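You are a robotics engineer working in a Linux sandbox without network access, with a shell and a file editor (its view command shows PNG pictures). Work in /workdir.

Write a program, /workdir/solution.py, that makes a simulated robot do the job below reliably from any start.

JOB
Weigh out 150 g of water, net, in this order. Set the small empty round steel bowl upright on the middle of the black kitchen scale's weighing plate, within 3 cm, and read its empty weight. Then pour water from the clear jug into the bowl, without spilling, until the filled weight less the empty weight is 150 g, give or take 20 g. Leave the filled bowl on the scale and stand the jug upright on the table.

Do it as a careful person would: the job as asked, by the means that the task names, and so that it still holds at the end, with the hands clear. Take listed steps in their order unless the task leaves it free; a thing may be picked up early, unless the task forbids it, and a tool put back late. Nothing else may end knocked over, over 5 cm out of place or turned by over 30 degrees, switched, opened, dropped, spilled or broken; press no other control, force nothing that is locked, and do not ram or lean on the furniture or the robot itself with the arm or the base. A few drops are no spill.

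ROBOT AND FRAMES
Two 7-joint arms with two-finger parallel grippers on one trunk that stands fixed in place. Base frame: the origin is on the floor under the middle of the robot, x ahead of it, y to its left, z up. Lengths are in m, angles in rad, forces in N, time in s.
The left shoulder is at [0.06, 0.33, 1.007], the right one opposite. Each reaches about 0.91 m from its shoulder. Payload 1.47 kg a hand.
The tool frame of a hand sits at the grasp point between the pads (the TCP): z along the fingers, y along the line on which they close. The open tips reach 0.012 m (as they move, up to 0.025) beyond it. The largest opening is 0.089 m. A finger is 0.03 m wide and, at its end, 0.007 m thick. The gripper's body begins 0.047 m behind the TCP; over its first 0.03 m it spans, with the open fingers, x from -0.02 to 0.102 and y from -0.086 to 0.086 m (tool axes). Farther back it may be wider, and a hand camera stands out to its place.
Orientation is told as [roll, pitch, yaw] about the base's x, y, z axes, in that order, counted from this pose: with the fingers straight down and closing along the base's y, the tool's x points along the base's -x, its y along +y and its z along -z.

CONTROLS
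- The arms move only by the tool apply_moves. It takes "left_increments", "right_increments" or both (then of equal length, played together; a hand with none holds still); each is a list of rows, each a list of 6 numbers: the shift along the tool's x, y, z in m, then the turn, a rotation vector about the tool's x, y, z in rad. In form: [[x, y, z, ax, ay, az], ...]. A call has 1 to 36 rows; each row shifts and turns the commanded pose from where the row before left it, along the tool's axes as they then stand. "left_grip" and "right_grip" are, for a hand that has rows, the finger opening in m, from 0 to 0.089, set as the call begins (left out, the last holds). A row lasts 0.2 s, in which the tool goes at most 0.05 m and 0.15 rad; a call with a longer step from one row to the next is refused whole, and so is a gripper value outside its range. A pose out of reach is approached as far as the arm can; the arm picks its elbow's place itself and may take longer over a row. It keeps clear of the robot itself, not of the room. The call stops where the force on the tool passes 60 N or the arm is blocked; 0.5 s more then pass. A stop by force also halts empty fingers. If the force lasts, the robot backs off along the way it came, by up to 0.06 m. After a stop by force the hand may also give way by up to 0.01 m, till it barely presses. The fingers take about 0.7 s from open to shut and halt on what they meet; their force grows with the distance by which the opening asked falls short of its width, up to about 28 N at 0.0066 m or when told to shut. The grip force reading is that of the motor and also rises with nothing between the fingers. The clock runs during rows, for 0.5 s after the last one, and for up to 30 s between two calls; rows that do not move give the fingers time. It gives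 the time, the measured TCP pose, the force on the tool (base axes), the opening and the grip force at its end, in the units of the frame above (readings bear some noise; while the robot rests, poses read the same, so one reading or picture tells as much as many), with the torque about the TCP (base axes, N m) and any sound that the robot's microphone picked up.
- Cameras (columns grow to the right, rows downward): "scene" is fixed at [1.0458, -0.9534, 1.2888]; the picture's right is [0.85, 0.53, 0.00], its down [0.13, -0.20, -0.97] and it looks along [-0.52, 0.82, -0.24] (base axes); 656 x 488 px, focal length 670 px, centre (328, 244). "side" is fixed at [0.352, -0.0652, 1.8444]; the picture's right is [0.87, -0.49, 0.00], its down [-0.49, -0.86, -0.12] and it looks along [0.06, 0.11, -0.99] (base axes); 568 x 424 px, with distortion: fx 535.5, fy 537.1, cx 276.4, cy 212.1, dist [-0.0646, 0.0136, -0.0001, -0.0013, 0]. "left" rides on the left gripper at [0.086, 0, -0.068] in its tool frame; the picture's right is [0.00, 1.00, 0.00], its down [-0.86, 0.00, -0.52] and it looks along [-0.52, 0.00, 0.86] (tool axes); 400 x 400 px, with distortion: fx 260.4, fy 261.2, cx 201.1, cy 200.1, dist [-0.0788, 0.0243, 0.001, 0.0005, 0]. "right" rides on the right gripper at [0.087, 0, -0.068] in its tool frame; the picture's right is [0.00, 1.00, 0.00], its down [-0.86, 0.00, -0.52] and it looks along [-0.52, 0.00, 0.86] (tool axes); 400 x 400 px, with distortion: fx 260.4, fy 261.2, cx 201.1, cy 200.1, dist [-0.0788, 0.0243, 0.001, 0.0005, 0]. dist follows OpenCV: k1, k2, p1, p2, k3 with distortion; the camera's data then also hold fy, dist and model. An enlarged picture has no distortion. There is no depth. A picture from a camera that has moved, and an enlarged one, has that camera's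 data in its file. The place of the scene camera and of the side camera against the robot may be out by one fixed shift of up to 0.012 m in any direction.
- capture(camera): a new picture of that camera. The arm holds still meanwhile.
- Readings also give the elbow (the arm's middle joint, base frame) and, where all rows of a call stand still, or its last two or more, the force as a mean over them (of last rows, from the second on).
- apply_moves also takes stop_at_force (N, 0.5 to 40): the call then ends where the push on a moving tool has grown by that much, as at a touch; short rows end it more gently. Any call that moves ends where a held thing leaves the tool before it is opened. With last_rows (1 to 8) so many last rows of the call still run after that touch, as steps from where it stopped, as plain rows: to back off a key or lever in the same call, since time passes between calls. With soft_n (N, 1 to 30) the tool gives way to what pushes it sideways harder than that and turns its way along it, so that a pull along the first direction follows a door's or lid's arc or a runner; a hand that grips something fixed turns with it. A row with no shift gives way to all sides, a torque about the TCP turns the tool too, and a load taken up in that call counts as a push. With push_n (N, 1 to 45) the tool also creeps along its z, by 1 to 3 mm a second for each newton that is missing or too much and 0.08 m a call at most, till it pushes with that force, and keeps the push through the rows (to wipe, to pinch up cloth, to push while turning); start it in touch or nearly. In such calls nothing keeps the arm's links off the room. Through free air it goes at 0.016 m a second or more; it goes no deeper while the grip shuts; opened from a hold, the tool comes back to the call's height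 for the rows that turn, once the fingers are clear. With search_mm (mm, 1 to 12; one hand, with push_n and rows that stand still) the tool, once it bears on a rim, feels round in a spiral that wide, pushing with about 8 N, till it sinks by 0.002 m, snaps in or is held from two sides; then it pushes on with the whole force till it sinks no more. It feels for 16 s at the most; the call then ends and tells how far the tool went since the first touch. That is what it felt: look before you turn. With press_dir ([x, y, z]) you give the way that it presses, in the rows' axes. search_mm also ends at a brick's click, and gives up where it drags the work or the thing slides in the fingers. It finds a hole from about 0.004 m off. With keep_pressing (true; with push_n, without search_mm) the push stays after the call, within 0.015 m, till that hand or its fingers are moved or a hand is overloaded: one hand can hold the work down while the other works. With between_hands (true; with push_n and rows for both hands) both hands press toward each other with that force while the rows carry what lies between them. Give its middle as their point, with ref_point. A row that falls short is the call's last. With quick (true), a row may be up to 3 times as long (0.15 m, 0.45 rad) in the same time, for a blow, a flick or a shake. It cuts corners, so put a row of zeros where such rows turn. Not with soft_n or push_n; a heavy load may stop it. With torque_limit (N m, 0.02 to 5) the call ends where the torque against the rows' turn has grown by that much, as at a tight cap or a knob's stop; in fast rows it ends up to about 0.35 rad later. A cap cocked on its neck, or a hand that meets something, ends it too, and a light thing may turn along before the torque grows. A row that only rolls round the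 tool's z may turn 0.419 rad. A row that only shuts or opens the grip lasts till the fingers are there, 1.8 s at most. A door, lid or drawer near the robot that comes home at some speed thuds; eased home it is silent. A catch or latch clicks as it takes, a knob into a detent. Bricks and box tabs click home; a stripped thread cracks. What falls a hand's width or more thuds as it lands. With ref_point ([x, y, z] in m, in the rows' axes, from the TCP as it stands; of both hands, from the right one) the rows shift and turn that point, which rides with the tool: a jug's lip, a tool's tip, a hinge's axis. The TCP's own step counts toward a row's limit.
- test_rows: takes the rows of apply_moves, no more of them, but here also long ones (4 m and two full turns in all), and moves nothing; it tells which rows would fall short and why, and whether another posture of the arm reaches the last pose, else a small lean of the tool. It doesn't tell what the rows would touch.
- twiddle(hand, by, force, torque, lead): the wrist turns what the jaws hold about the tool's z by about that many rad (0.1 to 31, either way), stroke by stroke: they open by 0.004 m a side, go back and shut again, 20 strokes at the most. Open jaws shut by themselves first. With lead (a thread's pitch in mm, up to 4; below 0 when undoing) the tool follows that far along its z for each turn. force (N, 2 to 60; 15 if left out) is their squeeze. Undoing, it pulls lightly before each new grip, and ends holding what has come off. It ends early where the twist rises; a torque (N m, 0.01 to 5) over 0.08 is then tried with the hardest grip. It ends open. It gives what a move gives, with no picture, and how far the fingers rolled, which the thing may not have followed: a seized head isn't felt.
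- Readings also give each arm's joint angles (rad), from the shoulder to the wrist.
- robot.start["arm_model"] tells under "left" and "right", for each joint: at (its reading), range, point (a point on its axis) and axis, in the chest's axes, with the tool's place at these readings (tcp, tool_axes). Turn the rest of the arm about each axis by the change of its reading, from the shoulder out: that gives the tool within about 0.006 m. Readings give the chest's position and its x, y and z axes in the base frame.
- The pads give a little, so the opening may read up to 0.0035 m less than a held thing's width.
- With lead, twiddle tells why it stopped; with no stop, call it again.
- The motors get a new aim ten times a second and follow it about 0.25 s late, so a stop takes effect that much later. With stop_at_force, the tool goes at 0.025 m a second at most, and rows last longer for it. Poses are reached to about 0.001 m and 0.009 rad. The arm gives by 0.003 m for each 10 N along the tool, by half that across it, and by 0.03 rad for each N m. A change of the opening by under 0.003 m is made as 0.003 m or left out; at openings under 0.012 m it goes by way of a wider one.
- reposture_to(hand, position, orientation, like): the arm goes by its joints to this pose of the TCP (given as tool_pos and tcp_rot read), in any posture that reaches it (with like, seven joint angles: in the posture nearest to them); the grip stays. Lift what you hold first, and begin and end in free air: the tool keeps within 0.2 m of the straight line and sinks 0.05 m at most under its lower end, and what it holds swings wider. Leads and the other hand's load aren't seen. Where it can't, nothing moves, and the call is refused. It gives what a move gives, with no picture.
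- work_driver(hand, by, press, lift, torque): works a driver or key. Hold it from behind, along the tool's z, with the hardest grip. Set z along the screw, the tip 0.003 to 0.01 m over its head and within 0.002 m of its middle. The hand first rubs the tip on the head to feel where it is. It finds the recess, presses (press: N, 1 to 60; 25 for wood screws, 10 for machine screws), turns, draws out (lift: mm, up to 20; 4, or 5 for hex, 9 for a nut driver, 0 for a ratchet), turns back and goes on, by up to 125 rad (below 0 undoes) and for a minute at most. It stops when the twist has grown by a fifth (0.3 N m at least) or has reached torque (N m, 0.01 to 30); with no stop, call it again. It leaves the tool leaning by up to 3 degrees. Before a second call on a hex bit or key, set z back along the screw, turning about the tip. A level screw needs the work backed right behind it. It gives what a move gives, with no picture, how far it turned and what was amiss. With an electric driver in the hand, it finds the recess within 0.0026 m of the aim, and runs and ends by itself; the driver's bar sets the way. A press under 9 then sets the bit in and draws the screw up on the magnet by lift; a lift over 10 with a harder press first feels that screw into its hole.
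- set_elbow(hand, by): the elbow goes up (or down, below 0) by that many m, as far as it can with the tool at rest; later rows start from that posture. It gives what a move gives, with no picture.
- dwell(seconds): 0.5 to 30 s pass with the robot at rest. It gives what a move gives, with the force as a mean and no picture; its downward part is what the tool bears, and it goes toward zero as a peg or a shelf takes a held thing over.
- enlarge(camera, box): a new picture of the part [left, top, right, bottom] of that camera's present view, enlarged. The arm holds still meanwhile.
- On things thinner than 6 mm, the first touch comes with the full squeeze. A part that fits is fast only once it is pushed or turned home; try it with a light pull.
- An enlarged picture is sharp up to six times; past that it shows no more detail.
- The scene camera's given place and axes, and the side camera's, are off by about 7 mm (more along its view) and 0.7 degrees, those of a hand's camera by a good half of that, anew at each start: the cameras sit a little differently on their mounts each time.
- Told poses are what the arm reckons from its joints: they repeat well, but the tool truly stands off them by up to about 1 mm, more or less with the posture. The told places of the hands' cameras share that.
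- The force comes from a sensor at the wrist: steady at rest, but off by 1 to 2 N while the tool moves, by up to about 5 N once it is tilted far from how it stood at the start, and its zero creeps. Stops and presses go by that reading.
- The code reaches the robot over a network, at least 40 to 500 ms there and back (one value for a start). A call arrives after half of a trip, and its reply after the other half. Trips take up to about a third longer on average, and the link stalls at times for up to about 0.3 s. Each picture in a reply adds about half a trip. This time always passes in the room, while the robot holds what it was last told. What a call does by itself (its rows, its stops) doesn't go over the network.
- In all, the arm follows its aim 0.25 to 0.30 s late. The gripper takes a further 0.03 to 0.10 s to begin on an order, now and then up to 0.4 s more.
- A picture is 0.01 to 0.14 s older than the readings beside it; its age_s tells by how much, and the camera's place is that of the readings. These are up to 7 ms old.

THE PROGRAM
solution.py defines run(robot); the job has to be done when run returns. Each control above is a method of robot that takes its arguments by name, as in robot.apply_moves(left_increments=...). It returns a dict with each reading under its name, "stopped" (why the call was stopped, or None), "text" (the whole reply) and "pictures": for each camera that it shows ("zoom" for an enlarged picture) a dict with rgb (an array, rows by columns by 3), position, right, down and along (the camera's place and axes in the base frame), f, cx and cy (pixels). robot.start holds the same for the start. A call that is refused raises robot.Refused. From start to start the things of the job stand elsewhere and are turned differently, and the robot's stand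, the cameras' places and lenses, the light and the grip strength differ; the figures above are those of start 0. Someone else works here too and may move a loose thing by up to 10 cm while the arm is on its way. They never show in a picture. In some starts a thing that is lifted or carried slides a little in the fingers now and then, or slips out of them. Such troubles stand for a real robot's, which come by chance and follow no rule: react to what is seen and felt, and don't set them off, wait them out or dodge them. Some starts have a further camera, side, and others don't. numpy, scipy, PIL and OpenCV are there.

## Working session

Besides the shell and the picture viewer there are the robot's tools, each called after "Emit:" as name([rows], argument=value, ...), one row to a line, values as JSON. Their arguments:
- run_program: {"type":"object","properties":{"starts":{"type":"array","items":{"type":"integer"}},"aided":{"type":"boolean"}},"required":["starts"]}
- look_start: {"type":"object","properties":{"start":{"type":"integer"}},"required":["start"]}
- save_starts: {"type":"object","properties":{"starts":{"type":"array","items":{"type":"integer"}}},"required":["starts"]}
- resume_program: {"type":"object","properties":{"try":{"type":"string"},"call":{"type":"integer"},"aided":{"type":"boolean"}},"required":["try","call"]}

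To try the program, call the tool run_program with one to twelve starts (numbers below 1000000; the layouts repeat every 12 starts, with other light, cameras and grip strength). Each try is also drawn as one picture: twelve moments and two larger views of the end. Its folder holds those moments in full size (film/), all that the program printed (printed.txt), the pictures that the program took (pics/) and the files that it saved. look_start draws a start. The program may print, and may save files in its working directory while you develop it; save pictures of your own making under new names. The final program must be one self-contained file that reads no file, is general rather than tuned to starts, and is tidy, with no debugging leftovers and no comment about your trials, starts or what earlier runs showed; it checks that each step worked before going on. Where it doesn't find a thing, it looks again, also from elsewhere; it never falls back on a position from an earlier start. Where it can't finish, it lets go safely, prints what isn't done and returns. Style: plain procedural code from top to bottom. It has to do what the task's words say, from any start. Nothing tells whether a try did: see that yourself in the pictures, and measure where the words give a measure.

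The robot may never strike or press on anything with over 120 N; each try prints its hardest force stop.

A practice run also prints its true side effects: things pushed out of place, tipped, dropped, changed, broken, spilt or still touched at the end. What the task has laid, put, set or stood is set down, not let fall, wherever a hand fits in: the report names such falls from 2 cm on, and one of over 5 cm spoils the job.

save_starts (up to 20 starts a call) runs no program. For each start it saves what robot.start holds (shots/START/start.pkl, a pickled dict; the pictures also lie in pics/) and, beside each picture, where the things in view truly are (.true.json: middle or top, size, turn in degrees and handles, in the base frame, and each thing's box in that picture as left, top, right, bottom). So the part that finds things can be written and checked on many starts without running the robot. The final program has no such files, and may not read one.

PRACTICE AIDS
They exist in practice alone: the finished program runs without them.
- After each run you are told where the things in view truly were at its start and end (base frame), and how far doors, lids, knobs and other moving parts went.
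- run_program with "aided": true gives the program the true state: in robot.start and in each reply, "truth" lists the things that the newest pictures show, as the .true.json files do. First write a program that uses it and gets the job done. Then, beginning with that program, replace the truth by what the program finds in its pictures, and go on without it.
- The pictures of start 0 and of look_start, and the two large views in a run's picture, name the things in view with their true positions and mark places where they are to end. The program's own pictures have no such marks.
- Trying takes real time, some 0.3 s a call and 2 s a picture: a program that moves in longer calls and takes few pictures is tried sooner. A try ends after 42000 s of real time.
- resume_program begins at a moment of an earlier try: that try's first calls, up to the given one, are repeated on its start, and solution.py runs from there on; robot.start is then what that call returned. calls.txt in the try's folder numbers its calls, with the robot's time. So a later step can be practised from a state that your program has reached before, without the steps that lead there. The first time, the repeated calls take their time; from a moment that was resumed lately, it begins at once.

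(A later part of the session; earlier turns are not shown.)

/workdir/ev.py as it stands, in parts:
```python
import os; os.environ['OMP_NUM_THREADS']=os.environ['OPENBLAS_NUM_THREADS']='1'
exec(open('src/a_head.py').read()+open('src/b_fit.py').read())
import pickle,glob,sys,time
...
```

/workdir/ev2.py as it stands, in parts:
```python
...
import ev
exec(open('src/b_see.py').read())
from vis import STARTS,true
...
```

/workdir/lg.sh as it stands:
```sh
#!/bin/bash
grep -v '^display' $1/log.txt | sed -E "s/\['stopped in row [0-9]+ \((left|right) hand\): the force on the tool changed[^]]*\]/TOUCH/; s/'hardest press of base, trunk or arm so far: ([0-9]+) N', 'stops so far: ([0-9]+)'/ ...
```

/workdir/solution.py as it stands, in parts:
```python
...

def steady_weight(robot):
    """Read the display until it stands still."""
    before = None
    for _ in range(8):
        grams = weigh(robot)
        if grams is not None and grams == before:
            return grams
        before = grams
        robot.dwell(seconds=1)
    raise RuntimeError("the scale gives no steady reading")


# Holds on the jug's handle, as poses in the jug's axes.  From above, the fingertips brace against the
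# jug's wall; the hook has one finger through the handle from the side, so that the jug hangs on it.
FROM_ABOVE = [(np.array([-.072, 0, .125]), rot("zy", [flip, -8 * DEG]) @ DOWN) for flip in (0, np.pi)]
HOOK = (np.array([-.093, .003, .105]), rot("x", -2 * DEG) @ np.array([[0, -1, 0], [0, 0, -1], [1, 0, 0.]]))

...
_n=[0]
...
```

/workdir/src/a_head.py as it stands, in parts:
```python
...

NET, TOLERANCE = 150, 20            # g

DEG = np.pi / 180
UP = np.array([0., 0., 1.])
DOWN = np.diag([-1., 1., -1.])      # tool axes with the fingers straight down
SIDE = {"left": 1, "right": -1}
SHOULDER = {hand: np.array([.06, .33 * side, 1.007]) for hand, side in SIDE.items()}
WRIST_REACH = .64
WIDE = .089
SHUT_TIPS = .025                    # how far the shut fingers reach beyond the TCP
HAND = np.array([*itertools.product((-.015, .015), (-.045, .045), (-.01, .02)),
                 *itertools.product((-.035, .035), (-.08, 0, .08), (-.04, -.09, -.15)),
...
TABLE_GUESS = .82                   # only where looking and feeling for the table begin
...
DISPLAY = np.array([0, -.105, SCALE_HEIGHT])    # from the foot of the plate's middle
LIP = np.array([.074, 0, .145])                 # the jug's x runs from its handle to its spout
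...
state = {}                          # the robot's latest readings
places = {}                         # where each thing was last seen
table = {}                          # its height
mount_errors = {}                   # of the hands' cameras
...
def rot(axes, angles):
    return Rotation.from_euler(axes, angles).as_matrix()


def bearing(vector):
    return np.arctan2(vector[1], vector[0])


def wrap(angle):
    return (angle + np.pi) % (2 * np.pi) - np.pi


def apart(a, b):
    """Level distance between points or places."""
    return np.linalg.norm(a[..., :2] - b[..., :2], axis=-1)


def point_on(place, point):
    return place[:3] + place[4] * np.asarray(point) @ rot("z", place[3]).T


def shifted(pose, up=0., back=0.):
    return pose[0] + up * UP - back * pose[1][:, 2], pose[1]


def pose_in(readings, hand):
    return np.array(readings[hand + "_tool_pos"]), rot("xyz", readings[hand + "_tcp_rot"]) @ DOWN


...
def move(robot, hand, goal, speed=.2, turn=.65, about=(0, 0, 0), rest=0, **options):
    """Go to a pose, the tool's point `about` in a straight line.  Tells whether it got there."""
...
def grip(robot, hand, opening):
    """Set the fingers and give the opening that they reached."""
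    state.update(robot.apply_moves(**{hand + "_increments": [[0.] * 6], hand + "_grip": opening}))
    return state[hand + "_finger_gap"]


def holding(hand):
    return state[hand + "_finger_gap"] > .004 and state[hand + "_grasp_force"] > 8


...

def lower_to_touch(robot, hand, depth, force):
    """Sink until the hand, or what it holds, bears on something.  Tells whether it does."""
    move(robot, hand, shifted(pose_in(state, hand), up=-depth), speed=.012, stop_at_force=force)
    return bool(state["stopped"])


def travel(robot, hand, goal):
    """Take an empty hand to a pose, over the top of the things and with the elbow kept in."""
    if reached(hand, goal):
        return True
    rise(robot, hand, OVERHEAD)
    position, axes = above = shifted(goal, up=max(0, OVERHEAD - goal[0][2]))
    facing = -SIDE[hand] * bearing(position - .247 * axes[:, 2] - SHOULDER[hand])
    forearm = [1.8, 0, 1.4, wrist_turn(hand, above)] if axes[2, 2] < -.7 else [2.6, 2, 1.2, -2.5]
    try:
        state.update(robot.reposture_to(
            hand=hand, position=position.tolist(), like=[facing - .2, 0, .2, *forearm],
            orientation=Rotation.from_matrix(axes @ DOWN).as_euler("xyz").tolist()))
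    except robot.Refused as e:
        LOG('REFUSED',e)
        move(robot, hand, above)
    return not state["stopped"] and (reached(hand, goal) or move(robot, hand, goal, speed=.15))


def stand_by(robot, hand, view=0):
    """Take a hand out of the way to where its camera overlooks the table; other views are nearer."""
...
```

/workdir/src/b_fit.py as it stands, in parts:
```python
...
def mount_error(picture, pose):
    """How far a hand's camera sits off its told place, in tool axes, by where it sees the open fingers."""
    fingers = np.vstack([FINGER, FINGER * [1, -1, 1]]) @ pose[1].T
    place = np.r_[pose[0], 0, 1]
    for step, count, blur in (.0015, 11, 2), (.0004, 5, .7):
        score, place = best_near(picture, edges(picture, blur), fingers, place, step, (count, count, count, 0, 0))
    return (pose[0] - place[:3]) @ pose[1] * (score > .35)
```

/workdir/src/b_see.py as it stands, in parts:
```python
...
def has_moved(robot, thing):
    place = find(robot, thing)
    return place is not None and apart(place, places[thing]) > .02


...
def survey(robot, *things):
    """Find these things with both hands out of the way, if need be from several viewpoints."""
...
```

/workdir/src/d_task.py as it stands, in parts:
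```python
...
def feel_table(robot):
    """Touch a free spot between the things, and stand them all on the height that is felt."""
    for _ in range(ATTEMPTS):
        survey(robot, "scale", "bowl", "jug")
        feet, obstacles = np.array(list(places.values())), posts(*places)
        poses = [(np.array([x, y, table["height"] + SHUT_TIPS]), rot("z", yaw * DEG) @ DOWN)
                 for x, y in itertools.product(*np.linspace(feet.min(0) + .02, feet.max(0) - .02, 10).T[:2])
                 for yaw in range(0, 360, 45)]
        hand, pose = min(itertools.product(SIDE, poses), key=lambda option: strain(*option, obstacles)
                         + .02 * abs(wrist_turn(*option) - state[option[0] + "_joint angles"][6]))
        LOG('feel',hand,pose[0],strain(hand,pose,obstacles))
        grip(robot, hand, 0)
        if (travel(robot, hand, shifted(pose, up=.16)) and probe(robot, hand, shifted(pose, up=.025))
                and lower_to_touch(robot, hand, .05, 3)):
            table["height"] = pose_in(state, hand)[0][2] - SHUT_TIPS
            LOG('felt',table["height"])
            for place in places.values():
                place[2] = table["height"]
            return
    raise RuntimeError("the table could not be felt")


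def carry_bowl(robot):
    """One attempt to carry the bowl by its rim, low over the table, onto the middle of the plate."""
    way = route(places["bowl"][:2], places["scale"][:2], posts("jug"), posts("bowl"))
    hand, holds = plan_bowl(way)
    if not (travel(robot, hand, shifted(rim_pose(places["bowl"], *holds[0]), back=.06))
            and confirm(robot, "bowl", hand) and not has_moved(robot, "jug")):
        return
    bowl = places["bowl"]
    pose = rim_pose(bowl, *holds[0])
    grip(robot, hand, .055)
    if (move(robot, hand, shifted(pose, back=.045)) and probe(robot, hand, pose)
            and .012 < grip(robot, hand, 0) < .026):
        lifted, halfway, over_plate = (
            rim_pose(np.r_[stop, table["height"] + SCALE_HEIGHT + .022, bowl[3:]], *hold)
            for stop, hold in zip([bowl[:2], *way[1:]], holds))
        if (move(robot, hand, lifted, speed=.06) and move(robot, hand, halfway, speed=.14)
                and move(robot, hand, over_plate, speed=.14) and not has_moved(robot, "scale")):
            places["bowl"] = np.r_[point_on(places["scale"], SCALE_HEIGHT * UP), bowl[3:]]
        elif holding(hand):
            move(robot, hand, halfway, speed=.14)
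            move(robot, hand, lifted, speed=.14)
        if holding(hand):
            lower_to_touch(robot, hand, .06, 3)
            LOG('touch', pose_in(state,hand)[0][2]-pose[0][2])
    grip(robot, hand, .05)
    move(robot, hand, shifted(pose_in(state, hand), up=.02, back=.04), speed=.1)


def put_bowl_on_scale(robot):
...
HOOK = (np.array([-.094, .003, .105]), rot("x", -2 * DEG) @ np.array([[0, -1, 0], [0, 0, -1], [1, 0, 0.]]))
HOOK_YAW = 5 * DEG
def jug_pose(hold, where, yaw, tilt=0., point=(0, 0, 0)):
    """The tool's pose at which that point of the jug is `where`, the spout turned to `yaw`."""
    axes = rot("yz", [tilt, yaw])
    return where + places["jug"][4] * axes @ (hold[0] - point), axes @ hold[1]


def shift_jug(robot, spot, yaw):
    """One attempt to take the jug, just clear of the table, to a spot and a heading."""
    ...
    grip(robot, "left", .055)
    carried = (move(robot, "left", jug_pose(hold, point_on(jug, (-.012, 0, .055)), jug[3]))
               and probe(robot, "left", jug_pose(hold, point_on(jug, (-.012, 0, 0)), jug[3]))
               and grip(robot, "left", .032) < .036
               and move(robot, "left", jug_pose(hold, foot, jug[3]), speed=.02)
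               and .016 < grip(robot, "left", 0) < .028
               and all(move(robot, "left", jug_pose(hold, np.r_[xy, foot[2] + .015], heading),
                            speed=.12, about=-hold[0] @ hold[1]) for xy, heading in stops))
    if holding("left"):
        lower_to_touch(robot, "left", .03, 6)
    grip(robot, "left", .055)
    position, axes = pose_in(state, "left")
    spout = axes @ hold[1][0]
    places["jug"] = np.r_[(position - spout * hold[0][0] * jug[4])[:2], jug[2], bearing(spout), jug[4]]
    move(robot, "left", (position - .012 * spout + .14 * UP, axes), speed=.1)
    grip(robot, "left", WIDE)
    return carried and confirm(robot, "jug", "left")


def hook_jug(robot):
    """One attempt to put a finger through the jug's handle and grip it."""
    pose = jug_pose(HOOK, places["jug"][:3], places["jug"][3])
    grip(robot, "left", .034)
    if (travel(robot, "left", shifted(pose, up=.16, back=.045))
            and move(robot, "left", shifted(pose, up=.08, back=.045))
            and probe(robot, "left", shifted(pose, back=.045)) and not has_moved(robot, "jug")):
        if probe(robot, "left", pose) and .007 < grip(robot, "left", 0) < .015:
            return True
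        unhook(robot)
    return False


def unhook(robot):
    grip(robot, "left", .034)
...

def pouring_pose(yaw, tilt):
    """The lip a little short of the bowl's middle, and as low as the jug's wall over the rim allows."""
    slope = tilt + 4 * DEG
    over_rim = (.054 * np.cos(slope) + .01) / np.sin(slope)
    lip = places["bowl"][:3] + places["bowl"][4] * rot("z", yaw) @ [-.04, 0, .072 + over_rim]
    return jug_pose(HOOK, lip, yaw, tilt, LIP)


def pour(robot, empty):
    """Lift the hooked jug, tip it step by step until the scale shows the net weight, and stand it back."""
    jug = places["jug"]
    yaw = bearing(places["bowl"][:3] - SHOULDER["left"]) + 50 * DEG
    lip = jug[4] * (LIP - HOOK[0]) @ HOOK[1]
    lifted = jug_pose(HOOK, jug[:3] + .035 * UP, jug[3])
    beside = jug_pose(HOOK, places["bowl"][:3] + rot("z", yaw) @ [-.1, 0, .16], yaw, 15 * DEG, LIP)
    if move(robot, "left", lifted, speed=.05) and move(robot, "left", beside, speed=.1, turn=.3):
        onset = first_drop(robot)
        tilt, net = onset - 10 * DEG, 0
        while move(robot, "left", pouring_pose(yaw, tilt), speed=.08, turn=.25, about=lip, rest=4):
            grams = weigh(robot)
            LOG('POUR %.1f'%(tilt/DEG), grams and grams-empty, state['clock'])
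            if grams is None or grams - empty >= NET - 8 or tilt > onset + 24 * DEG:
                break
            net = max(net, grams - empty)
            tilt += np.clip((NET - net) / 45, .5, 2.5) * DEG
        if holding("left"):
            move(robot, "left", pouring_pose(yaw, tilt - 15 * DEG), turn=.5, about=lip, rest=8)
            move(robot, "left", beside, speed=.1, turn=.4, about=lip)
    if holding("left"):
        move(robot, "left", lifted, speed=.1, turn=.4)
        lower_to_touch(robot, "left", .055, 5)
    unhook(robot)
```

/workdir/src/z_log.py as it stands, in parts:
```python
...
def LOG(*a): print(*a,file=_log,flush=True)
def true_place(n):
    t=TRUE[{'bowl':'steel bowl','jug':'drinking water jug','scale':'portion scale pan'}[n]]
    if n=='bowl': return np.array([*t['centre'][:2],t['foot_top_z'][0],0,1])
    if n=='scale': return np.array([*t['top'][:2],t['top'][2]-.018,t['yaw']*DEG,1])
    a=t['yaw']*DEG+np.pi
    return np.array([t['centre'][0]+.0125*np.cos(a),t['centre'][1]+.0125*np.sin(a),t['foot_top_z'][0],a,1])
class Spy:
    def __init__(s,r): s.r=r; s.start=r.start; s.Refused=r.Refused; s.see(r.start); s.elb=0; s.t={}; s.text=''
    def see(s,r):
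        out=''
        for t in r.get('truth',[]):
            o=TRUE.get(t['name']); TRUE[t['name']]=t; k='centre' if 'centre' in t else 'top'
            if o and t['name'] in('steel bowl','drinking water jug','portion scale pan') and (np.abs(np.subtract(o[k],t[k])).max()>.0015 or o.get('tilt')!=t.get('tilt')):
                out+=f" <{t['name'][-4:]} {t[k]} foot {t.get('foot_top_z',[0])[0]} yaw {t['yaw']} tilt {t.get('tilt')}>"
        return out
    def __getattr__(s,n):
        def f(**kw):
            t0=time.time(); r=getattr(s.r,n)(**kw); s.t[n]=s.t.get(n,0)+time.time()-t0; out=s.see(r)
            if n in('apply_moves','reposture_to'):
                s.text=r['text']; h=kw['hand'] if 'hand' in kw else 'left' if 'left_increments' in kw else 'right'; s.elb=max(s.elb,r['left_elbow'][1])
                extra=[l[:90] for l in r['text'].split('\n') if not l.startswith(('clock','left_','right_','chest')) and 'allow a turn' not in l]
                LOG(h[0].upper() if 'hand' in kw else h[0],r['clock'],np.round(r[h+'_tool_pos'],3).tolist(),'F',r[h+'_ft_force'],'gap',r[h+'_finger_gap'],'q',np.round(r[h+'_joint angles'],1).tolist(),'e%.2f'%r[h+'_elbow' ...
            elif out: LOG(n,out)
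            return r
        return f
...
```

```bash
cd /workdir && python3 - <<'E'
s=open('src/d_task.py').read()
i=s.index('def hook_jug'); j=s.index('def pouring_pose'); k=s.index('def pour(')
s=s[:i]+'''def hook_jug(robot):
    """One attempt to put a finger through the jug's handle."""
    pose = jug_pose(HOOK, places["jug"][:3], places["jug"][3])
    grip(robot, "left", .034)
    if (travel(robot, "left", shifted(pose, up=.16, back=.045))
            and move(robot, "left", shifted(pose, up=.08, back=.045))
            and probe(robot, "left", shifted(pose, back=.045)) and not has_moved(robot, "jug")):
        if probe(robot, "left", pose):
            return True
        let_go(robot, "left")
    return False


'''+s[j:k]+'''def load_on(robot, hand):
    return -robot.dwell(seconds=1)[hand + "_ft_force"][2]


def pour(robot, empty):
    """Lift the hooked jug, tip it step by step until the scale shows the net weight, and stand it back."""
    jug = places["jug"]
    yaw = bearing(places["bowl"][:3] - SHOULDER["left"]) + 50 * DEG
    lip = jug[4] * (LIP - HOOK[0]) @ HOOK[1]
    lifted = jug_pose(HOOK, jug[:3] + .035 * UP, jug[3])
    beside = jug_pose(HOOK, places["bowl"][:3] + rot("z", yaw) @ [-.1, 0, .15], yaw, 15 * DEG, LIP)
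    net = steady_weight(robot) - empty
    unloaded = load_on(robot, "left")
    if (not has_moved(robot, "bowl") and .007 < grip(robot, "left", 0) < .015
            and move(robot, "left", lifted, speed=.05)):
        first_drop = (85 - 6 * np.clip(load_on(robot, "left") - unloaded, 3, 9)) * DEG
        LOG('first drop',first_drop/DEG)
        tilt = first_drop - 10 * DEG
        if move(robot, "left", beside, speed=.1, turn=.3):
            while move(robot, "left", pouring_pose(yaw, tilt), speed=.08, turn=.25, about=lip, rest=4):
                grams = weigh(robot)
                LOG('POUR %.1f'%(tilt/DEG), grams and grams-empty, state['clock'])
                if grams is None or grams - empty < net - 5 or tilt > first_drop + 24 * DEG:
                    break
                gain, net = grams - empty - net, grams - empty
                if net + .6 * gain >= NET - 3:
                    break
                tilt += np.clip((NET - net - gain) / 50, .4, 2.5) * DEG
            if holding("left"):
                move(robot, "left", pouring_pose(yaw, tilt - 15 * DEG), turn=.5, about=lip, rest=6)
                move(robot, "left", beside, speed=.1, turn=.4, about=lip)
        if holding("left"):
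            move(robot, "left", lifted, speed=.1, turn=.4)
    let_go(robot, "left")


def fill_bowl(robot, empty, spot):
    """Bring the jug to a spot where it can be hooked, and pour until there is enough.  Gives the net weight."""
    for _ in range(ATTEMPTS):
        stand_by(robot, "right")
        ready = apart(places["jug"], spot) < .03 and abs(wrap(places["jug"][3] - HOOK_YAW)) < 12 * DEG
        if (ready or shift_jug(robot, spot, HOOK_YAW)) and hook_jug(robot):
            pour(robot, empty)
            net = steady_weight(robot) - empty
            if net >= NET - TOLERANCE + 3:
                return net
        review(robot)
        if apart(places["bowl"], places["scale"]) > .024:
            put_bowl_on_scale(robot)
    raise RuntimeError("not enough water could be poured")


# ---------------------------------------------------------------- the job

def run(robot):
    state.update(robot.start)
    places.clear()
    table["height"] = TABLE_GUESS
    to_do = ["set the bowl on the scale", "read its empty weight", "pour the water", "check the bowl and the jug"]
    try:
        for hand in ("right", "left"):
            stand_by(robot, hand)
            mount_errors[hand] = mount_error(robot.capture(camera=hand)["pictures"][hand], pose_in(state, hand))
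        LOG('mounts',mount_errors)
        feel_table(robot)
        survey(robot, "scale", "bowl", "jug")
        # The jug is hooked on the scale's near right, no farther out than the jug and the bowl stand now.
        spot = np.array([max(places["jug"][0], places["scale"][0] - .19),
                         max(places["bowl"][1] - .04, min(-.06, places["scale"][1] - .16))])

        put_bowl_on_scale(robot)
        to_do.pop(0)

        empty = steady_weight(robot)
        if empty == 0:
            raise RuntimeError("the scale does not bear the bowl")
        print(f"The empty bowl weighs {empty} g.")
        to_do.pop(0)

        net = fill_bowl(robot, empty, spot)
        if net > NET + TOLERANCE:
            raise RuntimeError(f"{net} g went into the bowl, which is too much")
        to_do.pop(0)

        review(robot)
        if apart(places["bowl"], places["scale"]) > .03:
            raise RuntimeError("the bowl has left the middle of the plate")
        print(f"Done: the filled bowl weighs {empty + net} g, {net} g net, and the jug stands on the table.")
    except (RuntimeError, robot.Refused) as trouble:
        print(f"Stopped: {trouble}.  Not done: {'; '.join(to_do)}.")
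        for hand in SIDE:
            let_go(robot, hand)
            stand_by(robot, hand)
'''
s=s.replace('''        if holding(hand):
            lower_to_touch(robot, hand, .06, 3)
            LOG('touch', pose_in(state,hand)[0][2]-pose[0][2])
    grip(robot, hand, .05)
    move(robot, hand, shifted(pose_in(state, hand), up=.02, back=.04), speed=.1)
''','''    let_go(robot, hand)
''')
s=s.replace('''    if holding("left"):
        lower_to_touch(robot, "left", .03, 6)
    grip(robot, "left", .055)
''','''    if holding("left"):
        lower_to_touch(robot, "left")
    grip(robot, "left", .055)
''').replace("lower_to_touch(robot, hand, .05, 3)","lower_to_touch(robot, hand)")
open('src/d_task.py','w').write(s)

s=open('src/a_head.py').read()
i=s.index('def lower_to_touch'); j=s.index('def travel')
s=s[:i]+'''def probe(robot, hand, goal):
    """Go slowly to a pose.  Tells whether it got there without meeting anything."""
    return move(robot, hand, goal, speed=.025, stop_at_force=TOUCH)


def lower_to_touch(robot, hand):
    """Sink until the hand, or what it holds, bears on something.  Tells whether it does."""
    move(robot, hand, shifted(pose_in(state, hand), up=-.055), speed=.012, stop_at_force=TOUCH)
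    return bool(state["stopped"])


def let_go(robot, hand):
    """Set down what the hand holds, if anything, and draw the fingers straight back."""
    if holding(hand):
        lower_to_touch(robot, hand)
    if state[hand + "_finger_gap"] < .03:
        grip(robot, hand, state[hand + "_finger_gap"] + .024)
    move(robot, hand, shifted(pose_in(state, hand), back=.05), speed=.05)


'''+s[j:]
s=s.replace("WIDE = .089\n","WIDE = .089\nTOUCH = 4.5                         # N\n").replace("NET, TOLERANCE = 150, 20            # g\n","NET, TOLERANCE = 150, 20            # g\nATTEMPTS = 8\n")
open('src/a_head.py','w').write(s)

s=open('src/b_see.py').read()
s=s.replace('''

FONT = ''','''

def review(robot):
    """Find the things again.  Unless it has moved, the scale keeps the place measured when it was bare."""
    survey(robot, "bowl", "jug")
    if has_moved(robot, "scale"):
        survey(robot, "scale", "bowl")


# ---------------------------------------------------------------- reading the scale

FONT = ''')
s+='''

def steady_weight(robot):
    """Face the display with the right hand's camera, if need be from elsewhere, and read it at rest."""
    for pitch, yaw in (-10, 76), (-22, 88), (-5, 62):
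        axes = rot("yz", [pitch * DEG, places["scale"][3] + yaw * DEG]) @ DOWN
        eye = point_on(places["scale"], DISPLAY) - .45 * axes @ [-.52, 0, .855]
        travel(robot, "right", (eye - axes @ [.087, 0, -.068], axes))
        grams = weigh(robot)
        for _ in range(4):
            robot.dwell(seconds=1)
            before, grams = grams, weigh(robot)
            if None not in (before, grams) and abs(grams - before) <= 1:
                return grams
    raise RuntimeError("the scale gives no steady reading")
'''
open('src/b_see.py','w').write(s)

s=open('src/z_log.py').read()
s=s.replace("class Spy:",'''_n=[0]
def LOOKLOG(thing,guess,pictures,fits):
    _n[0]+=1
    try: T=true_place(thing)
    except KeyError: T=guess
    LOG('look',_n[0],thing,np.round(guess[:2],3).tolist(),' | '.join('%s %.2f %s y%.0f s%.2f'%(c[0],s,np.round((P-T)[:2]*1000).astype(int).tolist(),wrap(P[3]-T[3])/DEG,P[4]) for c,(s,P) in zip(pictures,fits)))
    pickle.dump((thing,guess,pictures,fits,T),open('look_%02d_%s.pkl'%(_n[0],thing),'wb'))
class Spy:''')
open('src/z_log.py','w').write(s)
E
cat > mk.sh <<'E'
#!/bin/bash
cd /workdir; cat src/a_head.py src/b_fit.py src/b_see.py src/c_plan.py src/d_task.py src/z_log.py "$@" > solution.py; python3 -c "import solution" && wc -l solution.py
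E
chmod +x mk.sh
cat > src/x_dry.py <<'E'
# dry run: never tilt far enough to pour
_pp=pouring_pose; _w=weigh; _k=[0]
def pouring_pose(yaw,tilt):
    _k[0]=150; return _pp(yaw,min(tilt,44*DEG))
def weigh(robot):
    g=_w(robot); return g and g+_k[0]
E
./mk.sh src/x_dry.py; python3 -m pyflakes solution.py 2>/dev/null | head
```

```text
838 solution.py
```

Emit:
run_program(starts=[0,11,20,39], aided=true)

```text
start 0: the program ran to its end; ended at 267 s after 204 calls; force stops 0; side effects: none; picture: runs/015_start0/film.png
truly, at the start (base frame, m): steel bowl middle [0.562, -0.163, 0.864], turned -88.0 degrees; portion scale pan top [0.582, 0.127, 0.842], turned 5.0 degrees; drinking water jug middle [0.375, 0.116, 0.896], turned -13.0 degrees; portion scale middle [0.583, 0.109, 0.833], turned 5.0 degrees
truly, at the end (base frame, m): steel bowl middle [0.57, 0.13, 0.882], turned -56.0 degrees; portion scale pan top [0.582, 0.127, 0.842], turned 5.0 degrees; drinking water jug middle [0.379, -0.055, 0.896], turned 178.0 degrees; portion scale middle [0.583, 0.109, 0.833], turned 5.0 degrees
truly, parts that move: portion scale tare button slides from 0 (shut) to 2 (open) mm: -0 at the start, -0 to -0 on the way, -0 at the end
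The empty bowl weighs 212 g.
Done: the filled bowl weighs 362 g, 150 g net, and the jug stands on the table.
real 561 s, elbow 0.40 {'reposture_to': 66, 'capture': 23, 'enlarge': 87, 'apply_moves': 273, 'dwell': 9} []

start 11: the program ran to its end; ended at 265 s after 197 calls; force stops 0; side effects: none; picture: runs/015_start11/film.png
truly, at the start (base frame, m): steel bowl middle [0.649, -0.062, 0.863], turned -119.0 degrees; portion scale pan top [0.643, 0.272, 0.84], turned 6.0 degrees; drinking water jug middle [0.475, 0.151, 0.895], turned 101.0 degrees; portion scale middle [0.645, 0.254, 0.831], turned 6.0 degrees
truly, at the end (base frame, m): steel bowl middle [0.645, 0.295, 0.881], turned -87.0 degrees; portion scale pan top [0.643, 0.272, 0.84], turned 6.0 degrees; drinking water jug middle [0.466, -0.063, 0.895], turned 176.0 degrees
truly, parts that move: portion scale tare button slides from 0 (shut) to 2 (open) mm: -0 at the start, -0 to -0 on the way, -0 at the end
The empty bowl weighs 212 g.
Done: the filled bowl weighs 362 g, 150 g net, and the jug stands on the table.
real 520 s, elbow 0.44 {'reposture_to': 55, 'capture': 18, 'enlarge': 80, 'apply_moves': 264, 'dwell': 9} []

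start 20: the program ran to its end; ended at 262 s after 162 calls; force stops 0; side effects: none; picture: runs/015_start20/film.png
truly, at the start (base frame, m): steel bowl middle [0.522, -0.128, 0.853], turned -17.0 degrees; portion scale pan top [0.648, 0.18, 0.83], turned 5.0 degrees; drinking water jug middle [0.477, 0.139, 0.885], turned -82.0 degrees; portion scale middle [0.649, 0.163, 0.821], turned 5.0 degrees
truly, at the end (base frame, m): steel bowl middle [0.651, 0.184, 0.871], turned 15.0 degrees; portion scale pan top [0.648, 0.18, 0.83], turned 5.0 degrees; drinking water jug middle [0.468, -0.064, 0.885], turned -176.0 degrees
truly, parts that move: portion scale tare button slides from 0 (shut) to 2 (open) mm: -0 at the start, -0 to -0 on the way, -0 at the end
The empty bowl weighs 212 g.
Done: the filled bowl weighs 362 g, 150 g net, and the jug stands on the table.
real 477 s, elbow 0.38 {'reposture_to': 51, 'capture': 26, 'enlarge': 85, 'apply_moves': 218, 'dwell': 10} []

start 39: the program ran to its end; ended at 366 s after 290 calls; force stops 0; side effects: none; picture: runs/015_start39/film.png
truly, at the start (base frame, m): steel bowl middle [0.581, -0.273, 0.857], turned -166.0 degrees; portion scale pan top [0.701, 0.043, 0.834], turned -6.0 degrees; drinking water jug middle [0.476, 0.057, 0.889], turned 34.0 degrees; portion scale middle [0.7, 0.025, 0.825], turned -6.0 degrees
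truly, at the end (base frame, m): steel bowl middle [0.691, 0.054, 0.875], turned 146.0 degrees; portion scale pan top [0.702, 0.044, 0.834], turned -6.0 degrees; drinking water jug middle [0.523, -0.115, 0.889], turned 13.0 degrees
truly, parts that move: portion scale tare button slides from 0 (shut) to 2 (open) mm: -0 at the start, -0 to -0 on the way, -0 at the end
The empty bowl weighs 212 g.
Stopped: not enough water could be poured.  Not done: pour the water; check the bowl and the jug.
real 740 s, elbow 0.39 {'reposture_to': 113, 'capture': 54, 'enlarge': 173, 'apply_moves': 223, 'dwell': 2} []
```

```bash
cd /workdir && ./lg.sh runs/015_start39 | cut -c1-200 | head -90
```

```text
R 5.3 [.36,-.38,1.21] F [.1,.4,.0] gap .0888 q [-.6,-.6,.0,1.9,.5,1.8,1.6] e-.26 6s 
L 7.6 [.36,.151,1.2] F [.3,.2,-.1] gap .0888 q [.7,-.5,-.1,1.8,-.1,1.6,-2.5] e0.38 2s 
mounts {'right': array([ .00052319, .00048898,-.00510168]),'left': array([-.00368794, .00040959, .00099567])}
sighting scale [.7,.04,.82,-.14,1.0] 1.53
look 1 scale [.7,.04] l .60 [-6,0] y0 s0.98 | r .78 [-4,0] y1 s1.00 | s .75 [13,10] y-1 s1.00
sighting bowl [.58,-.27,.82,.0,1.0] 1.37
look 2 bowl [.58,-.27] r .58 [-2,1] y0 s1.00 | s .60 [7,13] y0 s1.02
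sighting jug [.46,.05,.82,.0,1.0] 1.13
look 3 jug [.46,.05] l .47 [-6,0] y-1 s1.00 | r .53 [-2,0] y0 s0.98 | s .48 [8,20] y-2 s1.01
feel right [ .48037847 -.12668657 .845 ] .24585934949614835
r 28.4 [.36,-.38,1.21] F [-.2,.4,-.1] gap .0 q [-.6,-.6,.0,1.9,.5,1.8,1.6] e-.26 4s 
R 33.1 [.48,-.127,1.05] F [.1,.2,-.2] gap .0 q [.2,-.0,.3,1.8,.0,1.3,-1.9] e-.31 6s 
r 34.7 [.48,-.127,1.005] F [.1,.2,.1] gap .0 q [.2,-.0,.3,2.0,.0,1.2,-1.9] e-.31 2s 
r 41.4 [.481,-.127,.871] F [.2,-.1,.0] gap .0 q [.2,.1,.3,2.2,-.0,.8,-1.9] e-.30 9s 
r 45.1 [.481,-.127,.841] F [.0,-.1,.5] gap .0 q [.2,.2,.3,2.2,-.1,.7,-1.9] e-.30 5s TOUCH 
felt .8157
r 47.8 [.481,-.126,1.05] F [.2,.1,-.2] gap .0 q [.2,-.0,.3,1.9,.0,1.3,-1.9] e-.31 3s 
R 52.5 [.36,-.38,1.21] F [.2,.3,.0] gap .0 q [-.7,-.6,.0,1.9,.5,1.8,1.6] e-.26 6s 
r 54.0 [.36,-.38,1.21] F [.2,.2,-.1] gap .0884 q [-.7,-.6,.0,1.9,.5,1.8,1.6] e-.26 1s 
look 4 scale [.695,.043] l .58 [-2,-1] y0 s0.99 | r .78 [0,4] y1 s1.00 | s .75 [11,20] y-1 s1.01
look 5 bowl [.579,-.272] r .59 [0,2] y0 s1.00 | s .62 [3,20] y0 s1.02
look 6 jug [.46,.05] l .48 [-3,-1] y-1 s1.01 | r .52 [0,5] y0 s1.00 | s .49 [4,30] y-2 s1.02
look 7 scale [.699,.043] l .60 [-2,-1] y-0 s0.99 | r .79 [0,4] y1 s1.00 | s .75 [11,20] y-0 s1.01
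look 8 bowl [.581,-.27] r .57 [0,3] y0 s1.01 | s .61 [3,20] y0 s1.02
look 9 jug [.463,.049] l .49 [-3,-1] y-1 s1.01 | r .52 [0,6] y-0 s1.00 | s .49 [4,29] y-2 s1.02
plan right [[220.0,-90.0,.0],[220.0,-90.0,.0]] .05 [[.581,-.27],[.691,-.01],[.7,.043]]
R 68.3 [.499,-.338,1.05] F [-.3,.1,.3] gap .0884 q [-.4,-.3,.2,2.1,.3,1.1,.6] e-.30 5s 
r 70.2 [.499,-.338,.95] F [-.1,.0,.1] gap .0884 q [-.4,-.2,.3,2.4,.3,.8,.6] e-.31 2s 
look 10 bowl [.581,-.27] r .63 [-1,0] y0 s1.00 | s .59 [3,20] y0 s1.02
look 11 jug [.463,.05] l .46 [-3,-1] y-1 s1.00 | r .16 [-3,1] y-3 s0.96 | s .48 [4,29] y-2 s1.02
r 74.9 [.499,-.338,.95] F [-.1,.0,.2] gap .0543 q [-.4,-.2,.3,2.4,.3,.8,.6] e-.31 3s 
r 76.2 [.502,-.338,.935] F [.0,.0,.2] gap .0543 q [-.4,-.2,.3,2.4,.3,.8,.6] e-.32 1s 
r 79.1 [.51,-.331,.892] F [-.1,.0,.2] gap .0543 q [-.3,-.1,.3,2.4,.3,.6,.6] e-.33 3s 
r 80.3 [.511,-.332,.893] F [-.3,-.8,1.8] gap .0189 q [-.3,-.1,.3,2.4,.3,.6,.6] e-.33 2s <bowl [.58,-.271,.857] foot .816 yaw -164.0 tilt 0>
r 82.2 [.511,-.331,.931] F [-.1,.1,-2.1] gap .0196 q [-.3,-.1,.3,2.4,.3,.8,.6] e-.32 3s <bowl [.575,-.275,.873] foot .81 yaw -164.0 tilt 11>
r 85.6 [.623,-.067,.936] F [-1.3,-1.6,3.4] gap .02 q [.0,.4,.5,1.8,-.2,.8,1.4] e-.31 5s <bowl [.713,-.068,.912] foot .799 yaw -178.0 tilt 53>
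r 87.0 [.632,-.017,.936] F [-.7,-3.7,7.7] gap .02 q [.1,.5,.4,1.6,-.2,.8,1.5] e-.29 3s <bowl [.722,-.018,.912] foot .799 yaw -178.0 tilt 54>
look 12 scale [.7,.043] l .37 [-3,-1] y-1 s0.98 | r .35 [-4,-3] y0 s0.96 | s .59 [12,21] y-2 s1.02
sighting scale [.7,.045,.816,-.14,1.0] .85
look 13 scale [.7,.045] l .35 [-3,-1] y-1 s0.98 | r .37 [0,2] y-0 s1.00 | s .59 [12,21] y-2 s1.02
sighting scale [.74,.04,.816,-.14,1.0] .66
look 14 scale [.74,.04] l .22 [17,-3] y-4 s1.00 | r .27 [23,-4] y-1 s0.98 | s .58 [13,22] y-2 s1.03
sighting scale [.445,.17,.816,.14,1.0] .6
look 15 scale [.445,.17] l .21 [-246,135] y6 s1.04 | r .26 [-260,123] y11 s0.97 | s .20 [-268,156] y20 s1.02
r 104.4 [.632,-.015,.936] F [-.4,.2,.4] gap .02 q [.1,.5,.4,1.6,-.2,.8,1.5] e-.29 6s TOUCH <bowl [.722,-.016,.912] foot .799 yaw -178.0 tilt 53>
r 105.7 [.632,-.016,.936] F [-.3,-.1,.1] gap .0439 q [.1,.5,.4,1.6,-.2,.8,1.5] e-.29 3s ['heard: click'] <bowl [.734,-.122,.868] foot .802 yaw 133.0 tilt 12>
r 108.0 [.621,-.024,.984] F [-.1,-.1,.0] gap .0439 q [.1,.4,.5,1.6,-.2,.9,1.5] e-.29 5s 
r 109.6 [.621,-.024,1.048] F [-.2,.1,.0] gap .0439 q [.1,.4,.5,1.5,-.2,1.1,1.5] e-.29 4s 
R 111.7 [.36,-.38,1.21] F [-.1,.4,.0] gap .0439 q [-.7,-.6,.0,1.9,.5,1.8,1.6] e-.26 4s 
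r 113.0 [.36,-.38,1.21] F [-.2,.4,-.1] gap .0884 q [-.6,-.6,.0,1.9,.5,1.8,1.6] e-.26 3s 
look 16 bowl [.7,.043] l .15 [-61,162] y0 s1.05 | r .09 [-56,189] y0 s1.02 | s .15 [-67,141] y0 s0.93
sighting bowl [.745,-.125,.816,.0,1.0] .87
look 17 bowl [.745,-.125] l .23 [8,-8] y0 s0.94 | r .28 [5,-6] y0 s0.95 | s .34 [6,5] y0 s0.94
sighting bowl [.765,-.09,.816,.0,1.0] .69
look 18 bowl [.765,-.09] l .15 [4,1] y0 s0.98 | r .32 [35,40] y0 s0.96 | s .34 [6,5] y0 s0.95
sighting bowl [.725,-.09,.816,.0,1.0] .57
look 19 bowl [.725,-.09] l .18 [5,1] y0 s0.98 | r .26 [1,5] y0 s1.05 | s .34 [9,3] y0 s0.96
R 122.0 [.46,-.201,1.2] F [.0,.1,.1] gap .0884 q [.2,-.2,.0,1.6,.2,1.6,2.1] e-.33 7s 
L 123.5 [.461,.17,1.201] F [-.1,.6,.2] gap .0888 q [.2,.0,.1,1.3,.1,1.9,-2.4] e0.31 3s 
look 20 bowl [.7,.043] l .20 [-65,165] y0 s1.05 | r .12 [-62,190] y0 s1.04 | s .13 [-13,177] y0 s0.93
sighting bowl [.745,-.13,.816,.0,1.0] 1.01
look 21 bowl [.745,-.13] r .42 [8,14] y0 s1.05 | s .33 [7,4] y0 s0.95
look 22 bowl [.742,-.108] l .28 [22,-18] y0 s0.94 | r .41 [8,15] y0 s1.05 | s .34 [7,5] y0 s0.94
R 130.4 [.36,-.381,1.21] F [.0,.1,-.2] gap .0884 q [-.7,-.6,.0,1.9,.5,1.8,1.6] e-.26 5s 
L 131.9 [.36,.15,1.2] F [.2,.2,-.2] gap .0888 q [.7,-.4,-.0,1.8,-.1,1.6,-2.5] e0.38 4s 
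look 23 jug [.463,.05] l .48 [-5,-1] y-1 s1.01 | r .53 [-2,6] y-1 s1.00 | s .49 [4,29] y-2 s1.02
look 24 scale [.7,.043] l .42 [-3,-1] y0 s0.99 | r .42 [-7,6] y1 s1.00 | s .36 [29,-19] y8 s0.94
sighting scale [.7,.04,.816,-.14,1.0] .78
look 25 scale [.7,.04] l .42 [-3,-1] y0 s0.99 | r .41 [-7,6] y0 s1.01 | s .31 [17,-33] y4 s1.03
sighting scale [.775,.04,.816,.14,1.0] .68
look 26 scale [.775,.04] l .21 [75,-33] y21 s0.97 | r .18 [52,12] y7 s0.93 | s .30 [45,-16] y12 s0.96
sighting scale [.745,-.02,.816,-.14,1.0] .67
look 27 scale [.745,-.02] l .14 [41,-85] y4 s0.94 | r .25 [65,-86] y-5 s1.03 | s .33 [15,-40] y3 s0.92
bowl off .15569681646742287
plan right [[220.0,-90.0,.0],[220.0,-90.0,.0]] .05 [[.742,-.107],[.71,.013],[.7,.043]]
R 153.9 [.656,-.178,1.049] F [-.1,.1,-.2] gap .0884 q [.2,.3,.1,1.5,.1,1.1,1.0] e-.30 9s 
r 156.7 [.657,-.179,.954] F [-.1,.1,.0] gap .0884 q [.2,.3,.1,1.7,.1,.8,1.0] e-.30 6s 
look 28 bowl [.742,-.107] l .18 [-4,-11] y0 s0.93 | r .45 [1,-3] y0 s1.04 | s .33 [6,5] y0 s0.94
look 29 jug [.461,.05] l .49 [-4,-1] y-1 s1.01 | s .33 [3,30] y-3 s1.01
r 161.0 [.657,-.179,.954] F [-.1,.1,.0] gap .0556 q [.2,.3,.1,1.7,.1,.8,1.0] e-.30 6s 
r 162.3 [.653,-.193,.938] F [.0,.1,.0] gap .0556 q [.1,.3,.1,1.8,.1,.8,1.0] e-.31 3s 
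r 165.4 [.662,-.185,.895] F [-.1,.1,.1] gap .0556 q [.1,.4,.1,1.8,.2,.7,1.0] e-.30 7s 
r 166.7 [.663,-.187,.896] F [1.0,-1.8,2.3] gap .0208 q [.1,.4,.1,1.8,.2,.7,1.0] e-.30 3s <bowl [.732,-.12,.869] foot .805 yaw 136.0 tilt 11>
r 168.6 [.662,-.184,.933] F [.1,-.1,-2.1] gap .0192 q [.2,.4,.1,1.7,.1,.8,1.0] e-.30 3s <bowl [.727,-.118,.892] foot .84 yaw 137.0 tilt 7>
r 170.7 [.637,-.048,.934] F [-.1,.2,-1.9] gap .0192 q [.4,.4,.1,1.7,.0,.8,1.3] e-.27 3s <bowl [.702,.018,.895] foot .843 yaw 137.0 tilt 7>
r 172.1 [.627,-.018,.935] F [-.1,.2,-2.1] gap .0192 q [.4,.4,.1,1.6,.0,.8,1.3] e-.26 2s <bowl [.692,.048,.895] foot .843 yaw 137.0 tilt 7>
look 30 scale [.7,.043] l .34 [-4,-1] y1 s0.99 | r .57 [-1,0] y1 s0.99 | s .58 [11,20] y-1 s1.00
r 177.1 [.628,-.018,.921] F [-.7,-.1,.3] gap .0192 q [.4,.5,.1,1.7,.0,.8,1.3] e-.25 6s TOUCH <bowl [.693,.048,.882] foot .83 yaw 137.0 tilt 7>
r 178.2 [.628,-.018,.92] F [-.2,.1,.1] gap .0436 q [.4,.5,.1,1.6,.0,.8,1.3] e-.25 2s <bowl [.691,.054,.875] foot .834 yaw 146.0 tilt 0>
r 180.5 [.618,-.026,.968] F [-.1,.2,.2] gap .0436 q [.4,.4,.1,1.6,.0,.9,1.3] e-.26 3s 
```

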